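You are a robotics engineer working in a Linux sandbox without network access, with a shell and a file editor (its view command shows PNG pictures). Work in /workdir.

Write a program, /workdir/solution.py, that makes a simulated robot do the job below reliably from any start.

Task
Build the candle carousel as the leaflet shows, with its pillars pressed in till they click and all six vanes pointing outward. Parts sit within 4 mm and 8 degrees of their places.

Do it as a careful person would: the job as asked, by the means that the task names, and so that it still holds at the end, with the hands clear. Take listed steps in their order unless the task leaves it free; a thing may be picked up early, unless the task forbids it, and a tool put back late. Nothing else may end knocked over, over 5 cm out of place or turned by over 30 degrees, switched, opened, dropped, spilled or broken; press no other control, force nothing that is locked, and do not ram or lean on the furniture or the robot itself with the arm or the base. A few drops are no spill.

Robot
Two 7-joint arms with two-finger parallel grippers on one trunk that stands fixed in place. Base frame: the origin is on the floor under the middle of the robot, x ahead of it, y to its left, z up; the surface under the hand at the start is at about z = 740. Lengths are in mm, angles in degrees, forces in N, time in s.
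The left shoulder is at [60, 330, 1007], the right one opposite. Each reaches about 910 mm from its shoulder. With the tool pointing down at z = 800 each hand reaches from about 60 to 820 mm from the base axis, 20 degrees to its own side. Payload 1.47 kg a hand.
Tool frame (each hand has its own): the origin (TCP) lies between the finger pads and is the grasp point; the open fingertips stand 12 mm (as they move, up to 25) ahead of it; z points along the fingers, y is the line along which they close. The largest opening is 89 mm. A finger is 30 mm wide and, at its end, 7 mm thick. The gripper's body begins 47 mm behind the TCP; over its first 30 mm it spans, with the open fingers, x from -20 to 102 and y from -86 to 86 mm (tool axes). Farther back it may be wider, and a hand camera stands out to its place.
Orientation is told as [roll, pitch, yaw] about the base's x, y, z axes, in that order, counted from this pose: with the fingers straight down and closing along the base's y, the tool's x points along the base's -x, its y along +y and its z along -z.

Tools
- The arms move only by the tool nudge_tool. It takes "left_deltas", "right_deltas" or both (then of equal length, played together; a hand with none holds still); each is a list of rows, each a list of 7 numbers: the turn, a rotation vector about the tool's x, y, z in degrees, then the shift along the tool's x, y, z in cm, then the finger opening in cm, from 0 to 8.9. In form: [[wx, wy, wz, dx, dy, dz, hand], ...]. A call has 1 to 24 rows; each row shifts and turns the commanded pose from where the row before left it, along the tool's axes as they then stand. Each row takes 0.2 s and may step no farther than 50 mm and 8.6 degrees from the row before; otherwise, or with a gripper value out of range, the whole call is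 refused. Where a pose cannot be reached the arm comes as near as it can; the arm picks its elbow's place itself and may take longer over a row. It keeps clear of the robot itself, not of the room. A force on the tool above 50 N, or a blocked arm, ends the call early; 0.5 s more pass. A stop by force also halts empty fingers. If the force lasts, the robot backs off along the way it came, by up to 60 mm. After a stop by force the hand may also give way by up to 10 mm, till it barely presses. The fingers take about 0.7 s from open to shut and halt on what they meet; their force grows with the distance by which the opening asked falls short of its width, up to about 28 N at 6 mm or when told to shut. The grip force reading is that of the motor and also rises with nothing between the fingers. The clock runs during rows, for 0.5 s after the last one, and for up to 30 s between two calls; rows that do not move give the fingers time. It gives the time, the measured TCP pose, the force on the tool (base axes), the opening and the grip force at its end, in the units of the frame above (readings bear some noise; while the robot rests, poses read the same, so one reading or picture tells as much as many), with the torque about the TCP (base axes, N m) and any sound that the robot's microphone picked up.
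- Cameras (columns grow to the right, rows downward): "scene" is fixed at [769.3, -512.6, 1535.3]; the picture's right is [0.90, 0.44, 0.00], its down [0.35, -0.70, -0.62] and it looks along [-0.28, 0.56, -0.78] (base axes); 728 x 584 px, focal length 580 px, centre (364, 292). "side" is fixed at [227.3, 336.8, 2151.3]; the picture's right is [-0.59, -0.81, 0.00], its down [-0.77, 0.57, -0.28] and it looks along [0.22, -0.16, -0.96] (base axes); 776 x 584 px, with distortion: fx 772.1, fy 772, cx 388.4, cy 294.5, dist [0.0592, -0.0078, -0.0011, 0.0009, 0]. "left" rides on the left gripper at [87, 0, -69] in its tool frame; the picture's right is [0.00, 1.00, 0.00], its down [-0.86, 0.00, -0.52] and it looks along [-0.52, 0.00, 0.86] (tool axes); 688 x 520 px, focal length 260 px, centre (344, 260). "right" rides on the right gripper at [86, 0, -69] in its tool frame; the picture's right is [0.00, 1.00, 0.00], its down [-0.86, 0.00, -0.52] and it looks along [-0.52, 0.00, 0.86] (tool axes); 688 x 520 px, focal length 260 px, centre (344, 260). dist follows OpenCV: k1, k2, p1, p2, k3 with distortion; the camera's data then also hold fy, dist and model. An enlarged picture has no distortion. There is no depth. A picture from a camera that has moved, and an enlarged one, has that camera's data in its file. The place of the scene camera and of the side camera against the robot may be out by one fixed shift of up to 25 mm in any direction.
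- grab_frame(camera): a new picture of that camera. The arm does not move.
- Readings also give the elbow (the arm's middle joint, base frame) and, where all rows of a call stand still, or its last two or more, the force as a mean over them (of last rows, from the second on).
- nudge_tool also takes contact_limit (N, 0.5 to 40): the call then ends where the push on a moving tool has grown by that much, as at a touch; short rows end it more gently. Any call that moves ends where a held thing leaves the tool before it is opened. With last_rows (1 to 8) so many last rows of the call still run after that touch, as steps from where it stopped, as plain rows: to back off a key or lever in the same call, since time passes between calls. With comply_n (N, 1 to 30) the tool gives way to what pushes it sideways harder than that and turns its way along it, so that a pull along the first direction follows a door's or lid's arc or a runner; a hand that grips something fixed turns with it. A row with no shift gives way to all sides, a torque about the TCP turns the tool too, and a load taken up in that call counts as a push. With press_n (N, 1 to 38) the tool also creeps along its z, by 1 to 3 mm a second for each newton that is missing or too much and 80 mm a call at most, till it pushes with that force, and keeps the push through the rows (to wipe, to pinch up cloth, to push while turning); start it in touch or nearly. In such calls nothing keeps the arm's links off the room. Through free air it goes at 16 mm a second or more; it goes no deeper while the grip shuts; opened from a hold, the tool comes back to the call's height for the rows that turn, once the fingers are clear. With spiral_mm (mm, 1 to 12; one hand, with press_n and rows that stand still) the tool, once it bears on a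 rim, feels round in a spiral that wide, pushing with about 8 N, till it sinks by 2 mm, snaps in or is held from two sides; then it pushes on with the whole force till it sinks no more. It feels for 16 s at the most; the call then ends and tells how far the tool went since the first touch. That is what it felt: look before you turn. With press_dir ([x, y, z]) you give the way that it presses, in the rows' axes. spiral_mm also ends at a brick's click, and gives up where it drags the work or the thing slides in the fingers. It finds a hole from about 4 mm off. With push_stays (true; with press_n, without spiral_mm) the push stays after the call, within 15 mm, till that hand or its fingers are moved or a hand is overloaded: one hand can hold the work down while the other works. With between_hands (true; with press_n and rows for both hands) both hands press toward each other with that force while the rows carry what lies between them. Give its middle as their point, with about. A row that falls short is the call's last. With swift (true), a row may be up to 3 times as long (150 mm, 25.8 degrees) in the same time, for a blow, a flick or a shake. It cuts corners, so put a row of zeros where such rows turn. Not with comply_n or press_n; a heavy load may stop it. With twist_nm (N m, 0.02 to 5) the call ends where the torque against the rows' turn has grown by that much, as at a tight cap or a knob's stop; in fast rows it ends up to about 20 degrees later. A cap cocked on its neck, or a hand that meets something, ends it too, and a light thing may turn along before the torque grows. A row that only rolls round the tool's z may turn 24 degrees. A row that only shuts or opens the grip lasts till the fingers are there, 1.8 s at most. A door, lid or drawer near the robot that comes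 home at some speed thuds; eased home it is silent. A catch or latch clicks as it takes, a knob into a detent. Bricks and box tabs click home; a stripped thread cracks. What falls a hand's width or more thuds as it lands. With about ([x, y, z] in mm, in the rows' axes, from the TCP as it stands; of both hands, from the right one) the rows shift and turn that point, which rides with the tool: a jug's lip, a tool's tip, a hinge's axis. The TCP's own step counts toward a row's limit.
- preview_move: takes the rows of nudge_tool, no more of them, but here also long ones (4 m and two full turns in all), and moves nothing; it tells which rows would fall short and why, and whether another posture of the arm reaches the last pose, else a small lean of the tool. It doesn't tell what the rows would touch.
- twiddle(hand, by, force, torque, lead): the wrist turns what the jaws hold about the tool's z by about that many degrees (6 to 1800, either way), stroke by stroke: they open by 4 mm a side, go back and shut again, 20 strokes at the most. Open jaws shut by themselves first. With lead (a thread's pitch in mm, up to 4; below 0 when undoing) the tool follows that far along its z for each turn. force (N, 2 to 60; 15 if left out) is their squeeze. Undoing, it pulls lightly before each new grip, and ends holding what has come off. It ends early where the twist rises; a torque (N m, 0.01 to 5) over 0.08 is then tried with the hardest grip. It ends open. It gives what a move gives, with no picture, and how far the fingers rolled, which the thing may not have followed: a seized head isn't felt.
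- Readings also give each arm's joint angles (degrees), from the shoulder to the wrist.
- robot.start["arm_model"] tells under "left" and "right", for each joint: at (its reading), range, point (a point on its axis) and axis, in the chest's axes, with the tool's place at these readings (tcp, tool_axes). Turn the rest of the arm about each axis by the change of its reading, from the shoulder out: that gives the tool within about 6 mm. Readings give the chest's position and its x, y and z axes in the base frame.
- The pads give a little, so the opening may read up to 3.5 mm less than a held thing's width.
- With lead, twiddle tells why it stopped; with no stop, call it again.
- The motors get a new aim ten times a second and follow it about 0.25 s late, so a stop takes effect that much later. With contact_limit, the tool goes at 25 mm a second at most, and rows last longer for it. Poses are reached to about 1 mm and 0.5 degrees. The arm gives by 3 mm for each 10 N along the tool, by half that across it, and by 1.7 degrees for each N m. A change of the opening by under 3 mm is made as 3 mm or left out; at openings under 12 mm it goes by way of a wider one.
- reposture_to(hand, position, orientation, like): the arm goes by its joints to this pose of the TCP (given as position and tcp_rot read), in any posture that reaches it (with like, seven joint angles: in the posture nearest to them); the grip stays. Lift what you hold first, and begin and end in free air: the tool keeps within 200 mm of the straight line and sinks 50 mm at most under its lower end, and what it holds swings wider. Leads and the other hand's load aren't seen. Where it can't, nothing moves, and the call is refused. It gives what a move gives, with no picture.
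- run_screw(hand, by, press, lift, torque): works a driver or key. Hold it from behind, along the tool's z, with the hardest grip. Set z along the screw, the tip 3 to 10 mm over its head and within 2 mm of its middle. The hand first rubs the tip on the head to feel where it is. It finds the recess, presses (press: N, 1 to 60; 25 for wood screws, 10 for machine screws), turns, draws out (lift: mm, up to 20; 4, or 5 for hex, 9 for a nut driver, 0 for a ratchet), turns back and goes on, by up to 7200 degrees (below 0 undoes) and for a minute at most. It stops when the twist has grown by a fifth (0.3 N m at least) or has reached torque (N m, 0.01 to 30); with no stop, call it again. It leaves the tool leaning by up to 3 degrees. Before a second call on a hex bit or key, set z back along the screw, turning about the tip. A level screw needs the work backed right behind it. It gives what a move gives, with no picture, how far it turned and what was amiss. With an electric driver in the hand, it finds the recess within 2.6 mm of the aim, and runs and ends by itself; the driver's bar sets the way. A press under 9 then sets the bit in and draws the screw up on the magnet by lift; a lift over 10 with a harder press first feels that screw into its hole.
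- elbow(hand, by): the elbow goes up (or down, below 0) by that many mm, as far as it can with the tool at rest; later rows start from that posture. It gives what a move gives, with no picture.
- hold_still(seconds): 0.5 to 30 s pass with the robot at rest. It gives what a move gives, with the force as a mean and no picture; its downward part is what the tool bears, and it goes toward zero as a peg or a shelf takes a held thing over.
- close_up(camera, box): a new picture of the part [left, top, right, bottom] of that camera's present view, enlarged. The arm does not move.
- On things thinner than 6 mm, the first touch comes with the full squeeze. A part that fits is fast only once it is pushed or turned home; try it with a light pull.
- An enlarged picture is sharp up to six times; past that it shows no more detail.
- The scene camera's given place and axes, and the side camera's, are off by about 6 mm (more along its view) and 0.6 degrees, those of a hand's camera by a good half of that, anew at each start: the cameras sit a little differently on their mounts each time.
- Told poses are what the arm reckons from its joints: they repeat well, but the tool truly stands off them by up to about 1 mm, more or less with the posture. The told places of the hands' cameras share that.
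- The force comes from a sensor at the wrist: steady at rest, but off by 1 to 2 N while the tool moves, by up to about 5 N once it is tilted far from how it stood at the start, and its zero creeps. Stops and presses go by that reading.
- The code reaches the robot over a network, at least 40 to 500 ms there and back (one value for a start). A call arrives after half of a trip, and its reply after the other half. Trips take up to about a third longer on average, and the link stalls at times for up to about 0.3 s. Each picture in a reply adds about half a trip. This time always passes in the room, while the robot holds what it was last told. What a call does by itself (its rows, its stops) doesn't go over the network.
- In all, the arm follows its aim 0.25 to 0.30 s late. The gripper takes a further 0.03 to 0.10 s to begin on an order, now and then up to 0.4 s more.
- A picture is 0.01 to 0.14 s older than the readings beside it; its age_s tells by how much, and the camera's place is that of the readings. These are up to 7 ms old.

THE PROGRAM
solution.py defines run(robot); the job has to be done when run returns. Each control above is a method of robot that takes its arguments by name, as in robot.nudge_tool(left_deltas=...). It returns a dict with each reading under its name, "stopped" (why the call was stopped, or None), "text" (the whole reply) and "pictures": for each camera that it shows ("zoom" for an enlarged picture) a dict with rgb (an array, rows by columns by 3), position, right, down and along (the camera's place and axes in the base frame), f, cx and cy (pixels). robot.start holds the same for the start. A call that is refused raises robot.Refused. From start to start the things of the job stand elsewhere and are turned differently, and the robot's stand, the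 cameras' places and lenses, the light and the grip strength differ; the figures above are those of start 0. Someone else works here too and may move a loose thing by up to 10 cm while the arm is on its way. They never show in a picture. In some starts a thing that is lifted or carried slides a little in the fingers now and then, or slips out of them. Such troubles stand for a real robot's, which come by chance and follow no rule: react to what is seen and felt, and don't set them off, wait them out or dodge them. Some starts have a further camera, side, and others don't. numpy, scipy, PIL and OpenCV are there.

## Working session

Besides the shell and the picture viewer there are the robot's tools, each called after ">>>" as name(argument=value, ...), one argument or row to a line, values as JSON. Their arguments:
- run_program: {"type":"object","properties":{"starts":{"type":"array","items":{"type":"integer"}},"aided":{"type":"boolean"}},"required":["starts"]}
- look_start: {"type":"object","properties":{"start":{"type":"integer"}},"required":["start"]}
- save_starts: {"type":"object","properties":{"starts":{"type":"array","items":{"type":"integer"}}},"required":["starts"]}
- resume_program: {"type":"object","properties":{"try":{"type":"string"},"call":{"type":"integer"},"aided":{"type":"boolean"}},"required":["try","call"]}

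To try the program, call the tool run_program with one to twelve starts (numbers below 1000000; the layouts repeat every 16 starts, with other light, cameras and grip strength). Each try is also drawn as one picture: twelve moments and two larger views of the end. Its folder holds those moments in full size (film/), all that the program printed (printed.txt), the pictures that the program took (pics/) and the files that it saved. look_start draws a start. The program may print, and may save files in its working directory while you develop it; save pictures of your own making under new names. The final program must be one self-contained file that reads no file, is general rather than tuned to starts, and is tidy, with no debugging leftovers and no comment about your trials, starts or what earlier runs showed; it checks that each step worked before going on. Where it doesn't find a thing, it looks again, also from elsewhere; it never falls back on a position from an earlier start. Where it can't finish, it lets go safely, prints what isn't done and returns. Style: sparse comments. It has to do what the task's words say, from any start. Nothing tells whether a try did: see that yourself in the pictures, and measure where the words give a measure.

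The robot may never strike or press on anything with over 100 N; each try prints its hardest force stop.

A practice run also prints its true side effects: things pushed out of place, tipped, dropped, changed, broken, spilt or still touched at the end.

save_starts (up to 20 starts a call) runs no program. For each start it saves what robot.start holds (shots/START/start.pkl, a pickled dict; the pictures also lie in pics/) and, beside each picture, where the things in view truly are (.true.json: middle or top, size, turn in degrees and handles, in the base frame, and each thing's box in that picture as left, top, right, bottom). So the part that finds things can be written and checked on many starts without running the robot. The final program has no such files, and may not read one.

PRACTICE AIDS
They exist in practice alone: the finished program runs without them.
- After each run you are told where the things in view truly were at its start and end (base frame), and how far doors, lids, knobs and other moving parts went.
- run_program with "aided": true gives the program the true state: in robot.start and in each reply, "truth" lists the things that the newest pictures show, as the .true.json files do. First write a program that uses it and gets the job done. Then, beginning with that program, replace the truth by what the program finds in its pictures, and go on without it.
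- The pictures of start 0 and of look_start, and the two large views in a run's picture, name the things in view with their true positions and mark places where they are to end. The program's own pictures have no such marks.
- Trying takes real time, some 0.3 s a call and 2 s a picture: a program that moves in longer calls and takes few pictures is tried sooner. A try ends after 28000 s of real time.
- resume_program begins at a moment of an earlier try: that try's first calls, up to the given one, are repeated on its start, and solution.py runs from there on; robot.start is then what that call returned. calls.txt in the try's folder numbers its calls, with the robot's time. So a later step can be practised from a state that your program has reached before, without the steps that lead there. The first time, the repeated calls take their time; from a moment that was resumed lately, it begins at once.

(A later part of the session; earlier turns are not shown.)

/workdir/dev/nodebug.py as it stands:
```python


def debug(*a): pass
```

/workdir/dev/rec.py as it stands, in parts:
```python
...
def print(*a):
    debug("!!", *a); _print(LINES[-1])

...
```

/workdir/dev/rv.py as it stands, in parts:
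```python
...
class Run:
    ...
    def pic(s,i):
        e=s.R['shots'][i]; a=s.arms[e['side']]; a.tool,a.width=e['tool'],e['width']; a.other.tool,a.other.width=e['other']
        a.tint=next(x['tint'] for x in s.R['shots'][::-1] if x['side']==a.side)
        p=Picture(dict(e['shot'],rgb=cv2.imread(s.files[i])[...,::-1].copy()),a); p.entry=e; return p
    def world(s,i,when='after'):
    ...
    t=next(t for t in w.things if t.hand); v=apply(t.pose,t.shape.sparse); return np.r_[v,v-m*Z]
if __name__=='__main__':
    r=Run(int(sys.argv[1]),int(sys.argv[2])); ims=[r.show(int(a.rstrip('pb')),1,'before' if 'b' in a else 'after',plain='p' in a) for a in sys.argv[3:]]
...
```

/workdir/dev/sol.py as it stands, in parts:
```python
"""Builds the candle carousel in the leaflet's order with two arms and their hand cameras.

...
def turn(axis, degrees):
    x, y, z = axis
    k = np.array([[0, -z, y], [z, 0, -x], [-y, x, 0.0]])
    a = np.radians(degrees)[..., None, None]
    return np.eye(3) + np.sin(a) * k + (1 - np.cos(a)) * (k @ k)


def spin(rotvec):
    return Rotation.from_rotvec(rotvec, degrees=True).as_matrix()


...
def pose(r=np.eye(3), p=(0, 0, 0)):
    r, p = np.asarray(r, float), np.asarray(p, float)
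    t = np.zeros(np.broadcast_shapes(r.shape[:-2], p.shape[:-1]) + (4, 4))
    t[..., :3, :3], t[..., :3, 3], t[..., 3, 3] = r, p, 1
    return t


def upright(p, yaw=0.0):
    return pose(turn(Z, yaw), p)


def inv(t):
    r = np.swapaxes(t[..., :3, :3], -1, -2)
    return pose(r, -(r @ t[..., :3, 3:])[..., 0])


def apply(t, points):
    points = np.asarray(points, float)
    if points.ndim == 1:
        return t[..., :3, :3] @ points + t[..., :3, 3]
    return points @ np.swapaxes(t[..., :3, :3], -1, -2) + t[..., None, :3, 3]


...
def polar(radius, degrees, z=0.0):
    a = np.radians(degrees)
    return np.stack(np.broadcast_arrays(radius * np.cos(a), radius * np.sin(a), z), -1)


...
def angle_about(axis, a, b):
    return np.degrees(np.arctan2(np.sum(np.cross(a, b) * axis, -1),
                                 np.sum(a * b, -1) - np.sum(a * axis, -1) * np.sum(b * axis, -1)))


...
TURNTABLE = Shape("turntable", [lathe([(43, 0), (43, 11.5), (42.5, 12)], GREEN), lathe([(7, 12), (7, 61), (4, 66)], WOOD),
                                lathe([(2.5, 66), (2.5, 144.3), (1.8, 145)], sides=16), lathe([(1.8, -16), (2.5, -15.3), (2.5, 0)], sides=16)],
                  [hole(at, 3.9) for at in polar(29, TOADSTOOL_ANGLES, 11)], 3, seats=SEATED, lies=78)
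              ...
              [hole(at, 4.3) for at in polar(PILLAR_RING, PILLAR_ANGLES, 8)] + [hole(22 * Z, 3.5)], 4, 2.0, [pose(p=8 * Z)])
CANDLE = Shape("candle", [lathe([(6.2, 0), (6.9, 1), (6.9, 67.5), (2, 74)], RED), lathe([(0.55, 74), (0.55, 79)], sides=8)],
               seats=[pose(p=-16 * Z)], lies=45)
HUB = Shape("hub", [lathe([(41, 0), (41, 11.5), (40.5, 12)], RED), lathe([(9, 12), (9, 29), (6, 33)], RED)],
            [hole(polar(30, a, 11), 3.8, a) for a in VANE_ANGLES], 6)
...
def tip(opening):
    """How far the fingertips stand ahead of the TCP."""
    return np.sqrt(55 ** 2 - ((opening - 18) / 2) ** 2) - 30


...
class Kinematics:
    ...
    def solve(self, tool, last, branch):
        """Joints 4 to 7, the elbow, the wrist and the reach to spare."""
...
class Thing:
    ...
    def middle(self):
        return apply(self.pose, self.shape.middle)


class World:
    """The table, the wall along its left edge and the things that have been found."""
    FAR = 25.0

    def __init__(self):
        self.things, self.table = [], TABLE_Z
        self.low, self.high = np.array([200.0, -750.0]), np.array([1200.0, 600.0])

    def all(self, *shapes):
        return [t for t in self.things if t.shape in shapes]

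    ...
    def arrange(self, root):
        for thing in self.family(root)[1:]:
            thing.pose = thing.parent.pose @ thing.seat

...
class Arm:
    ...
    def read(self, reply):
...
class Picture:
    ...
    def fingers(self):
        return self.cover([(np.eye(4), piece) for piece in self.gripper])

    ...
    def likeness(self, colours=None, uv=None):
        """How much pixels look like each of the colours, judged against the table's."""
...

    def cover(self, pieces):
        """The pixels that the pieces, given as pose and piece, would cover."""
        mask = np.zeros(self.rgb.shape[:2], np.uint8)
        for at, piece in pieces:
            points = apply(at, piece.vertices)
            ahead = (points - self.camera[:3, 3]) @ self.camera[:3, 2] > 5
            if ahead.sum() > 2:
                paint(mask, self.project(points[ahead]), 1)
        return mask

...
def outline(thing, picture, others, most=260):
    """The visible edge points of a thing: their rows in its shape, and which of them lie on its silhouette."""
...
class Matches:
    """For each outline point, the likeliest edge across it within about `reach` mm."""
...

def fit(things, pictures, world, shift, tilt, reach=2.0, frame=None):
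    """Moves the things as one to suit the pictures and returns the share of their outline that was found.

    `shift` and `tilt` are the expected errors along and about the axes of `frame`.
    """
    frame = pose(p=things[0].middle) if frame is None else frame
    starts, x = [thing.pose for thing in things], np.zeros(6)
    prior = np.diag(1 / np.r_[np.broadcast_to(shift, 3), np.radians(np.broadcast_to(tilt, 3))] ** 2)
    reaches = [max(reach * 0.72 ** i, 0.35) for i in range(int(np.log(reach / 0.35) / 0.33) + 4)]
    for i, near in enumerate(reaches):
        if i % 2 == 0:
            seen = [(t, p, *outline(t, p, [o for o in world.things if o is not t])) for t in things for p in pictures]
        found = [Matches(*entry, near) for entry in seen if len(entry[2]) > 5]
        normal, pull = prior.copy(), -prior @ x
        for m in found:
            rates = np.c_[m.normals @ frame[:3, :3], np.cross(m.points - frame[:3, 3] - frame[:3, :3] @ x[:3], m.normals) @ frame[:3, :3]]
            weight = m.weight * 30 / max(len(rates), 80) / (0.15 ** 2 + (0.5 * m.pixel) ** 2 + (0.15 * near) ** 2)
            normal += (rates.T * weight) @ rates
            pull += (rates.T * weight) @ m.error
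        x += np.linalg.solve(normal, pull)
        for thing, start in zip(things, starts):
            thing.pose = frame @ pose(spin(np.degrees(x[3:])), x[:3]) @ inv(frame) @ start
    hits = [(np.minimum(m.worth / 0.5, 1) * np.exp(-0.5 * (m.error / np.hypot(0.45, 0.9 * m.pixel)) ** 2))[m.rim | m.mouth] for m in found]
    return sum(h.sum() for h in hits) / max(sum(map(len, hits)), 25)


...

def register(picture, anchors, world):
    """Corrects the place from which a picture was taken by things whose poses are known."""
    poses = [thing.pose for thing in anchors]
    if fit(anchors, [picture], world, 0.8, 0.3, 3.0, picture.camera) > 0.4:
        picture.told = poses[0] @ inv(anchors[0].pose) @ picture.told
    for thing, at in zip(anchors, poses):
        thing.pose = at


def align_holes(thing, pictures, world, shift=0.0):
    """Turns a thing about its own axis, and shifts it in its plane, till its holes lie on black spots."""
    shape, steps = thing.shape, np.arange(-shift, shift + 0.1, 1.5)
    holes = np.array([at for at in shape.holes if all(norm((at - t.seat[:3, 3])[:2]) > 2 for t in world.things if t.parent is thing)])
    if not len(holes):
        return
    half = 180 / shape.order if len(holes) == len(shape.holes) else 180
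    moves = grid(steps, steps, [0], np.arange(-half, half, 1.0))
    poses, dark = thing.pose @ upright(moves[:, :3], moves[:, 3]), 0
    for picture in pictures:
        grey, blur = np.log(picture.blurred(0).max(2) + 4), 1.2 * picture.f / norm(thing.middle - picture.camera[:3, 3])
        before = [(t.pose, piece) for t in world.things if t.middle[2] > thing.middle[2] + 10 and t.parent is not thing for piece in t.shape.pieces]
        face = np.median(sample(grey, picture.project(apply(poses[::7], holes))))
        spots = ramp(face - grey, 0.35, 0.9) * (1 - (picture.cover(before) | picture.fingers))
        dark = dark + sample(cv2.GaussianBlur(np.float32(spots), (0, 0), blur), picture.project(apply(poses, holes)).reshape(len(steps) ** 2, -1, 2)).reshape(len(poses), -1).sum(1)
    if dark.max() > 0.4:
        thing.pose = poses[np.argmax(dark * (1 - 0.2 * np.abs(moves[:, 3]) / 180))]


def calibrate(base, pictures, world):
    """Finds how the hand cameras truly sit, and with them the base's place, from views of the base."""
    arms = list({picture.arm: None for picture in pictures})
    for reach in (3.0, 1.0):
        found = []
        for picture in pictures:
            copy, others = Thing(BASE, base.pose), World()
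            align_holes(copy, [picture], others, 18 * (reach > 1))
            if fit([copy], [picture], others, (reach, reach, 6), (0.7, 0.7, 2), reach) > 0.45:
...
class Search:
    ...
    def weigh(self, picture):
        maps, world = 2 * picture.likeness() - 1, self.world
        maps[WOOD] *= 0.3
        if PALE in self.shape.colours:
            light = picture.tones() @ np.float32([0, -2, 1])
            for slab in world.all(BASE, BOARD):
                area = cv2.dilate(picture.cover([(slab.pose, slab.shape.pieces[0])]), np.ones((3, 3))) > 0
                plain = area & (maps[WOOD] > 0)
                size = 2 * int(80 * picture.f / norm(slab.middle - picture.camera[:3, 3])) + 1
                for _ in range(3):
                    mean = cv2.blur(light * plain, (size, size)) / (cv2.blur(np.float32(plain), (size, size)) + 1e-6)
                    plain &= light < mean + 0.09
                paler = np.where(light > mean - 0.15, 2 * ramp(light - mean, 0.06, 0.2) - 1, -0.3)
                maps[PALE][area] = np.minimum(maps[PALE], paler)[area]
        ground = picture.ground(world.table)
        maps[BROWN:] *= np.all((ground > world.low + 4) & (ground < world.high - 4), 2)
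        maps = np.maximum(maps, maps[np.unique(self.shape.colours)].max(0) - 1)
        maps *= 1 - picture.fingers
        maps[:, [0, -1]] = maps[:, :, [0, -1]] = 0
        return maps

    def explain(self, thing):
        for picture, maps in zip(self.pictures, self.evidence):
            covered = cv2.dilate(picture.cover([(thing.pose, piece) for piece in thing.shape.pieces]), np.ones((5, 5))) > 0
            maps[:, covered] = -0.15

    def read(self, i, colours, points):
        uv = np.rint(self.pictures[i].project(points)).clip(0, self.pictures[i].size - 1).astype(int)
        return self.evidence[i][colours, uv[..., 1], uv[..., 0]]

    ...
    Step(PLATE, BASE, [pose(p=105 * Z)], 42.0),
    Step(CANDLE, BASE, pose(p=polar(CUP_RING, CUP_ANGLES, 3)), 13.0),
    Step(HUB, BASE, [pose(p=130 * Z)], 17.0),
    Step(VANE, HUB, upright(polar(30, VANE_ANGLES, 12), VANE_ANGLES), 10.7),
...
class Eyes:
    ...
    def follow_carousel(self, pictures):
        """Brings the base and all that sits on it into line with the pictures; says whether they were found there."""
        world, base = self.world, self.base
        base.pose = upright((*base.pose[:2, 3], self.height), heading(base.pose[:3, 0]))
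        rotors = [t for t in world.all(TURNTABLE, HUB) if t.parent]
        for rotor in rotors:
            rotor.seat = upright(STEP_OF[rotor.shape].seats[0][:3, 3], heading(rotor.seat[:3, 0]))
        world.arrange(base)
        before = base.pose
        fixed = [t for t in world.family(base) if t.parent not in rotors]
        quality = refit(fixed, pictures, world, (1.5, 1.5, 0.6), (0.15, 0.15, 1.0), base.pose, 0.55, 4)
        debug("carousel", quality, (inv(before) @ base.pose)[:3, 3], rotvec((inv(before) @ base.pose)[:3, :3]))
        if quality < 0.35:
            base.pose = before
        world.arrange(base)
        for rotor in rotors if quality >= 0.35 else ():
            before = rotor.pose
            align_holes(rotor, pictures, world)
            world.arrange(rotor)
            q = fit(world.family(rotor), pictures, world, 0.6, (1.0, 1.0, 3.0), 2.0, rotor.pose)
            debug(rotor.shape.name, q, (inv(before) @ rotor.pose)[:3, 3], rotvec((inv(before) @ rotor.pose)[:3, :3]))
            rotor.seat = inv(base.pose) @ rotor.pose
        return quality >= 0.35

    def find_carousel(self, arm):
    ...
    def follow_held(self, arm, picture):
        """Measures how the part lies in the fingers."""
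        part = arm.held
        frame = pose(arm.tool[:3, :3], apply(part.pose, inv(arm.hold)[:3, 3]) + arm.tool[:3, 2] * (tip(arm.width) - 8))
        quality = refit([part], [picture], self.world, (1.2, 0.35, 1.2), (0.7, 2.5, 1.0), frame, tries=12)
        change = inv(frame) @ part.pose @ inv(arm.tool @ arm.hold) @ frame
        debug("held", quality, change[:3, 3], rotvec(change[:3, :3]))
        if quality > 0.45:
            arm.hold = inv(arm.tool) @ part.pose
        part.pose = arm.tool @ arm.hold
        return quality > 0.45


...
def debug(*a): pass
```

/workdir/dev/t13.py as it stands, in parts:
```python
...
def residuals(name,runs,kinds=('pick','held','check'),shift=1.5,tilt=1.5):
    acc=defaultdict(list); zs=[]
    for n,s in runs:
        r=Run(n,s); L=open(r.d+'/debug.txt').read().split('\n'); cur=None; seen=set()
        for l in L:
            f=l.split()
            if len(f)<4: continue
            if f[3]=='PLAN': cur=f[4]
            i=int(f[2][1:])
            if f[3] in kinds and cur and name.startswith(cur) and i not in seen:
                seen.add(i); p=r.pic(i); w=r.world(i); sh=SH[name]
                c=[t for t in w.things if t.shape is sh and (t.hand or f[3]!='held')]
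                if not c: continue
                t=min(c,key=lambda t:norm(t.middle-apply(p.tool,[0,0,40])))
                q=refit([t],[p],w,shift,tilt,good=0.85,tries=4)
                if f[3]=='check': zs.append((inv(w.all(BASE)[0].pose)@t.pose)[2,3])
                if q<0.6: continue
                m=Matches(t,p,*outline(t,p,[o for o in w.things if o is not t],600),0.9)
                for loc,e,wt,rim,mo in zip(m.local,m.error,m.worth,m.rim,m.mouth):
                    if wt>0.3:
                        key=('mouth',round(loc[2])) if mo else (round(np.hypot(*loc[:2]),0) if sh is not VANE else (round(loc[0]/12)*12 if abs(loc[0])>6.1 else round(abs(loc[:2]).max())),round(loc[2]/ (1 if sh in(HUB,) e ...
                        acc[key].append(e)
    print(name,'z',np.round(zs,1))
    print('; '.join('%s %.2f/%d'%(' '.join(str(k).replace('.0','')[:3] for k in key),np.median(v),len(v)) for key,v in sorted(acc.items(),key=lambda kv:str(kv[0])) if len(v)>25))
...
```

View /workdir/v/a.png

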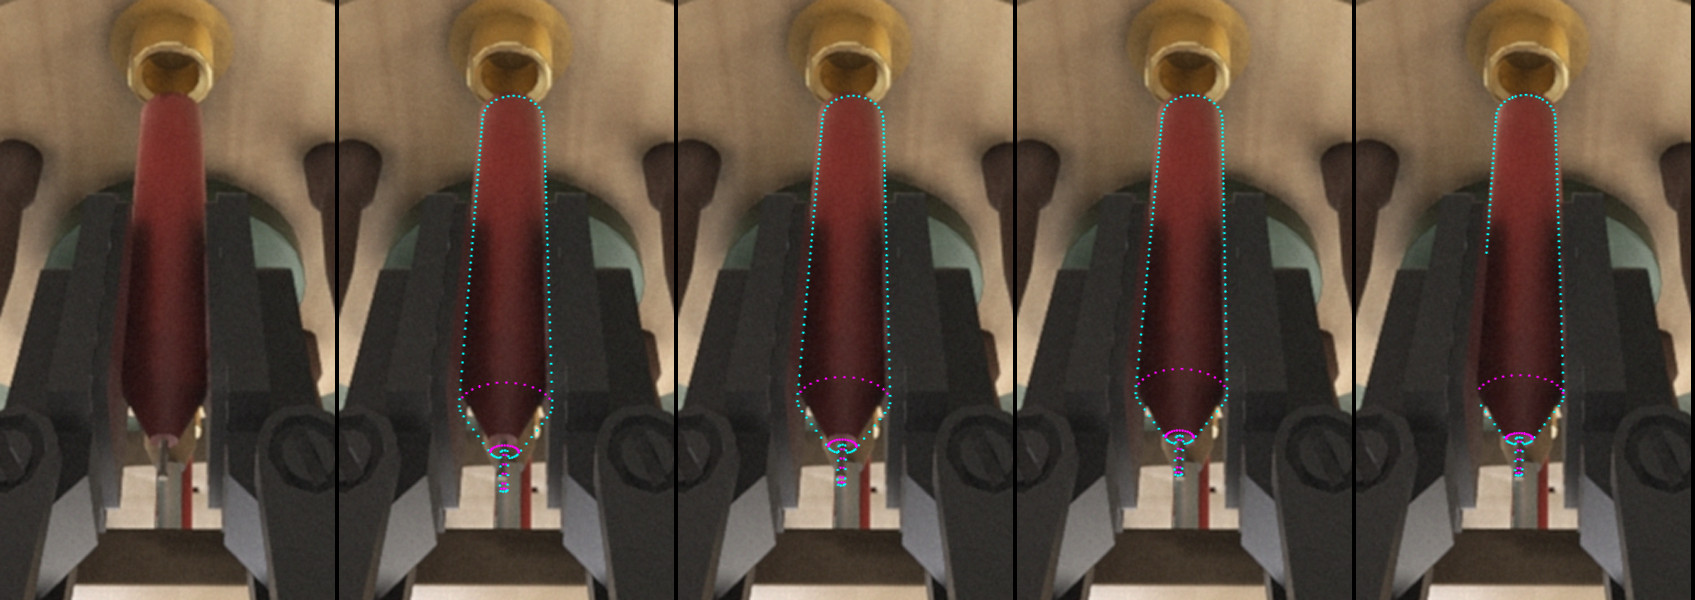

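```bash
cd /workdir
cat > dev/ed.py <<'E'
def sub(f,a,b):
    f='/workdir/src/'+f; s=open(f).read(); assert s.count(a)==1,(f,a,s.count(a)); open(f,'w').write(s.replace(a,b))
def cut(f,a,b,new):
    f='/workdir/src/'+f; s=open(f).read(); assert s.count(a)==1,(f,a,s.count(a)); i=s.index(a); j=s.index(b,i) if b else len(s); open(f,'w').write(s[:i]+new+s[j:])
E
cd dev; python - <<'E'
from ed import *
cut('70_fit.py','def fit(','def register(','''def fit(things, pictures, world, shift, tilt, reach=2.0, frame=None, guess=0):
    """Moves the things as one to suit the pictures and returns the share of their outline that was found.

    `shift` and `tilt` are the expected errors along and about the axes of `frame`; `guess` is the start, in units of these.
    """
    frame = pose(p=things[0].middle) if frame is None else frame
    spread = np.r_[np.broadcast_to(shift, 3), np.radians(np.broadcast_to(tilt, 3))]
    starts, x = [inv(frame) @ thing.pose for thing in things], guess * spread

    def move():
        for thing, start in zip(things, starts):
            thing.pose = frame @ pose(spin(np.degrees(x[3:])), x[:3]) @ start

    move()
    for i in range(int(np.log(reach / 0.35) / 0.33) + 4):
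        near = max(reach * 0.72 ** i, 0.35)
        if i % 2 == 0:
            seen = [(t, p, *outline(t, p, [o for o in world.things if o is not t])) for t in things for p in pictures]
        found = [Matches(*entry, near) for entry in seen if len(entry[2]) > 5]
        # The seventh unknown lets all outlines seem a little too wide or too narrow.
        normal, pull = np.diag(np.r_[spread, 0.25] ** -2), np.r_[-x / spread ** 2, 0]
        for m in found:
            rates = np.c_[m.normals @ frame[:3, :3], np.cross(m.points - apply(frame, x[:3]), m.normals) @ frame[:3, :3], m.rim]
            weight = m.weight * 30 / max(len(rates), 80) / (0.15 ** 2 + (0.5 * m.pixel) ** 2 + (0.15 * near) ** 2)
            normal += (rates.T * weight) @ rates
            pull += (rates.T * weight) @ m.error
        x += np.linalg.solve(normal, pull)[:6]
        move()
    hits = [(np.minimum(m.worth / 0.5, 1) * np.exp(-0.5 * (m.error / np.hypot(0.45, 0.9 * m.pixel)) ** 2))[m.rim | m.mouth] for m in found]
    return sum(h.sum() for h in hits) / max(sum(map(len, hits)), 25)


def refit(things, pictures, world, shift, tilt, frame=None, good=0.7, tries=8, wider=3.0):
    """Like fit, but while the outline is not found well it starts anew, with errors that many times as wide."""
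    frame = pose(p=things[0].middle) if frame is None else frame
    starts, rng = [thing.pose for thing in things], np.random.default_rng(2)
    best = fit(things, pictures, world, shift, tilt, 2.0, frame), [thing.pose for thing in things]
    wide = np.r_[np.broadcast_to(shift, 3), np.broadcast_to(tilt, 3)] * wider
    for i in range(tries):
        if best[0] < good:
            for thing, start in zip(things, starts):
                thing.pose = start
            quality = fit(things, pictures, world, wide[:3], wide[3:], 4.0, frame, rng.normal(size=6) * 0.8 * (i > 0)) - 0.1
            if quality > best[0]:
                best = quality, [thing.pose for thing in things]
    for thing, at in zip(things, best[1]):
        thing.pose = at
    return best[0]


''')
sub('70_fit.py','''def calibrate(''','''def align_rotor(rotor, pictures, world):
    """Turns a rotor till its holes and its load cover just those parts of its face that lack its colour."""
    disc, family, angles = rotor.shape.pieces[0], world.family(rotor), np.arange(-180, 180, 2.0)
    marks = [apply(rotor.pose, at + polar(4.3, np.arange(0, 360, 45.0))) for at in rotor.shape.holes] + hulls(family[1:])
    before = [t for t in world.things if t not in family and t.middle[2] > apply(rotor.pose, disc.high)[2] and t.shape is not TURNTABLE]
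    turns, scores = rotor.pose @ upright(np.zeros(3), angles) @ inv(rotor.pose), np.zeros(len(angles))
    for picture in pictures:
        face = picture.cover([apply(rotor.pose, disc.vertices[disc.vertices[:, 2] > 6])]) > picture.cover(hulls(before) + hulls([rotor])[1:]) | picture.fingers
        signs = 1 - 2 * picture.likeness()[disc.colour][face]
        scores += [signs @ picture.cover([apply(t, points) for points in marks])[face] for t in turns]
    rotor.pose = turns[np.argmax(scores - 0.25 * np.ptp(scores) * np.minimum(np.abs(angles) / 60, 1))] @ rotor.pose


def calibrate(''')
sub('70_fit.py','''before = [(t.pose, piece) for t in world.things if t.middle[2] > thing.middle[2] + 10 and t.parent is not thing for piece in t.shape.pieces]''','''before = hulls(t for t in world.things if t.middle[2] > thing.middle[2] + 10 and t.parent is not thing)''')
cut('60_picture.py','    def cover(self','            ahead =','''    def cover(self, bodies):
        """The pixels that convex bodies, given by their corners, would cover."""
        mask = np.zeros(self.rgb.shape[:2], np.uint8)
        for points in bodies:
''')
sub('60_picture.py','self.cover([(np.eye(4), piece) for piece in self.gripper])','self.cover(piece.vertices for piece in self.gripper)')
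sub('75_search.py','picture.cover([(slab.pose, slab.shape.pieces[0])])','picture.cover(hulls([slab])[:1])')
sub('75_search.py','picture.cover([(thing.pose, piece) for piece in thing.shape.pieces])','picture.cover(hulls([thing]))')
sub('40_world.py','''class World:''','''def hulls(things):
    return [apply(thing.pose, piece.vertices) for thing in things for piece in thing.shape.pieces]


class World:''')
sub('85_steps.py','CUP_ANGLES, 3)), 13.0)','CUP_ANGLES)), 16.0)')
sub('85_steps.py','130 * Z)], 17.0)','135 * Z)], 12.0)')
sub('20_parts.py','(6.9, 67.5), (2, 74)]','(6.9, 66), (2, 74)]')
cut('88_eyes.py','            align_holes(rotor, pictures, world)','            debug(rotor','''            align_rotor(rotor, pictures, world)
            world.arrange(rotor)
            play = (2.5, 2.5, 2.0) if rotor.shape is HUB else (1.0, 1.0, 2.0)
            q = fit([rotor], pictures, world, (0.6, 0.6, 0.4), play, 2.5, rotor.pose @ pose(p=(12 if rotor.shape is HUB else -5) * Z))
''')
sub('88_eyes.py','''            rotor.seat = inv(base.pose) @ rotor.pose
''','''            rotor.seat = inv(base.pose) @ rotor.pose
            world.arrange(rotor)
''')
sub('88_eyes.py','''        rotors = [t for t in world.all(TURNTABLE, HUB) if t.parent]
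''','''        rotors = [t for t in world.all(TURNTABLE, HUB) if t.parent]
''')
sub('88_eyes.py','for rotor in rotors if quality >= 0.35 else ():','for rotor in rotors[-1:] if quality >= 0.35 else ():')
sub('88_eyes.py','rotors = [t for t in world.all(TURNTABLE, HUB) if t.parent]','rotors = [t for t in world.all(TURNTABLE) + world.all(HUB) if t.parent]')
cut('88_eyes.py','        frame = pose(arm.tool[:3, :3], apply','        change =','''        down = turn(arm.tool[:3, 1], angle_about(arm.tool[:3, 1], arm.tool[:3, 2], -Z))
        frame = pose(down @ arm.tool[:3, :3], apply(arm.tool, (tip(arm.width) - 8) * Z))
        quality = refit([part], [picture], self.world, (0.8, 0.35, 1.2), (0.7, 2.0, 1.0), frame, tries=12, wider=np.array([1.8, 2, 4, 2, 4, 3]))
''')
E
cd ..; ./build.sh dev/rec.py; cd dev; cat > t14.py <<'E'
from rv import *
# replays follow_carousel / follow_held on the recorded looks
import sol
def replay(n,s,lo,hi,fix=None):
    r=Run(n,s); L=open(r.d+'/debug.txt').read().split('\n'); out=[]
    sol.debug=lambda *a: out.append(' '.join('%.2f'%x if isinstance(x,float) else str(np.round(x,1)) if isinstance(x,np.ndarray) else str(x) for x in a))
    for i in range(lo,hi+1):
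        kinds={l.split()[3] for l in L if len(l.split())>3 and l.split()[2]=='p%d'%i}
        if not kinds&{'carousel'}: continue
        p=r.pic(i); w=r.world(i,'before'); out.clear(); t0=time.time()
        r.job.eyes.follow_carousel([p])
        if p.arm.held: r.job.eyes.follow_held(p.arm,p)
        print(i,'%.1fs'%(time.time()-t0),' | '.join(o if not o.startswith('car') else o[9:13] for o in out).replace('  ',' '))
if __name__=='__main__': replay(*map(int,sys.argv[1:]))
E
python t14.py 15 2 63 87; python t14.py 15 10 50 57;  python t14.py 15 10 20 29
```

```text
63 0.4s 0.73 | hub 0.70 [0. 0.1 0. ] [ 0.1 0.2 -0. ]
65 0.3s 0.61 | hub 0.59 [ 0.3 0. -0. ] [-0.2 0.4 -0.6] | held 0.77 [0.2 0.1 0.3] [ 0.2 0.4 -0.6]
66 1.4s 0.47 | hub 0.53 [ 0.2 -0.1 -0. ] [-0.4 0.4 -0.4] | held 0.77 [-0. -0.2 0. ] [ 0.1 -0.3 0.1]
67 1.4s 0.54 | hub 0.66 [-0.1 -0.2 -0.1] [-1.2 -2.7 -1.3]
69 0.5s 0.66 | hub 0.79 [-0.5 -0.1 0.1] [ 0.3 -3.4 -6.7] | held 0.74 [ 1.2 0.1 -0.1] [-0.4 -3.8 1.3]
70 0.4s 0.70 | hub 0.66 [-0.6 -0.3 0.1] [-1.7 -0.1 1.4]
72 0.6s 0.59 | hub 0.69 [-0.5 0.3 0.1] [ -1.9 -2. -47.9] | held 0.70 [ 1.3 0.2 -0.3] [-0.5 -3.  0.8]
73 0.5s 0.66 | hub 0.77 [-0.1 0.6 0. ] [-1.1 -4.1 -1.8] | held 0.86 [0.2 0.1 0.5] [ 0. -0.  0.2]
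74 0.5s 0.67 | hub 0.72 [-0.6 0.2 0.1] [-1.4 2.  1. ]
76 1.7s 0.49 | hub 0.64 [-0.2 0.3 -0.1] [ -2.8 -0.1 -49.3] | held 0.82 [-0.1 0.2 -0.1] [0.2 0.1 0.1]
77 0.5s 0.59 | hub 0.74 [ 0.  0.2 -0.1] [-4.4 0.1 -6.8] | held 0.80 [0.1 0.3 0.3] [-0.3 0.3 -0. ]
78 0.4s 0.70 | hub 0.79 [-0.1 0.4 -0. ] [-2.6 -2.3 -2.5]
80 0.5s 0.70 | hub 0.79 [-0.2 0.4 0. ] [-2.7 -2.2 -4.7] | held 0.83 [-0.  0.  0.7] [ 0.2 -0.2 -0. ]
81 0.5s 0.69 | hub 0.85 [-0.  0.3 0.1] [-2.4 2.1 1.7]
83 1.5s 0.54 | hub 0.62 [ 0.3 -0.1 0.1] [-1.7 0.1 0.1] | held 0.83 [-0.4 0. -0.1] [-0.5 -0.2 -0.3]
84 1.5s 0.52 | hub 0.66 [ 0.1 -0.4 0.1] [ -2.6 -0.1 -12.2] | held 0.83 [ 0.1 -0.  0.3] [-0.  0.1 -0. ]
85 0.4s 0.61 | hub 0.61 [ 0.4 -0.2 0.1] [ -0.4 -0.5 -16.4] | held 0.83 [-0.1 -0. -0.1] [-0. -0.1 -0.3]
86 0.4s 0.56 | hub 0.63 [ 0.1 -0.1 0. ] [-0.7 0.5 -9.9] | held 0.83 [-0. -0.1 -0. ] [ 0. -0. -0.1]
87 0.4s 0.67 | hub 0.69 [ 0.3 -0.4 0.1] [-0.8 -0.4 -0.4]
50 0.3s 0.86 | turntable 0.65 [-0. -0.2 -0.1] [ 0.2 -0.3 20. ] | held 0.83 [ 0.1 -0.1 0.4] [-0.  0.4 0. ]
51 0.3s 0.81 | turntable 0.68 [ 0.1 -0.1 0. ] [ 0.1 -0. -4. ]
53 0.4s 0.76 | turntable 0.67 [ 0.1 -0.1 -0.1] [0.5 0.1 0.1] | held 0.74 [ 0. -0.1 0.5] [-0.4 -0.3 0. ]
54 0.3s 0.77 | turntable 0.64 [ 0.3 -0.2 -0.1] [ 0.5 -0.1 6.1]
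56 0.5s 0.73 | turntable 0.45 [ 0.1 -0. -0.1] [ 0.2 0.6 32. ] | held 0.72 [ 0. -0.6 1.6] [ 0.6 0.1 -0.2]
57 0.4s 0.79 | turntable 0.53 [-0.  0. -0.1] [ 0.1  0.3 -12.1] | held 0.81 [-0.1 0.2 -0.4] [ 0.1 0.5 -0.1]
20 0.2s 0.72 | turntable 0.64 [ 0.3 -0.3 -0.2] [ 0.5 0.4 -0.1]
22 0.2s 0.78 | turntable 0.74 [ 0.3 -0.2 -0.4] [-0.2 0.4 0.3] | held 0.88 [0.3 0.1 0.1] [0.2 0.2 0. ]
23 0.2s 0.65 | turntable 0.60 [-0.1 -0.7 -0.1] [-0.5 -0.3 0.8]
25 0.2s 0.58 | turntable 0.55 [-0.4 -0.3 -0.2] [ 0.3 0.1 -2.6] | held 0.80 [ 0.1 -0.1 0.1] [ 0.1 0.7 -0.1]
26 0.2s 0.73 | turntable 0.72 [ 0.6 -0.6 -0.1] [ 0.4 -0.1 -0.9]
28 0.2s 0.64 | turntable 0.55 [ 0.8 -0.6 -0.2] [-0. -0.4 1.8] | held 0.90 [ 0.1 -0.1 0.1] [ 0.6 0.6 -0.1]
29 0.2s 0.76 | turntable 0.72 [ 0.5 -0.1 -0.2] [ 0.5 -0.4 -0.1]
```

```bash
cd /workdir && wc -l src/* && cat build.sh
```

```text
   147 src/10_geom.py
   154 src/20_parts.py
   122 src/30_kin.py
    78 src/40_world.py
   195 src/50_arm.py
   150 src/60_picture.py
   176 src/70_fit.py
   169 src/75_search.py
   246 src/80_grasps.py
    16 src/85_steps.py
   147 src/88_eyes.py
   313 src/90_job.py
  1913 total
#!/bin/bash
# build.sh [extra dev file]: concatenates src/*.py (+ dev file) into solution.py
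cd /workdir; cat src/*.py $@ > solution.py; cat src/*.py dev/nodebug.py > dev/sol.py
```

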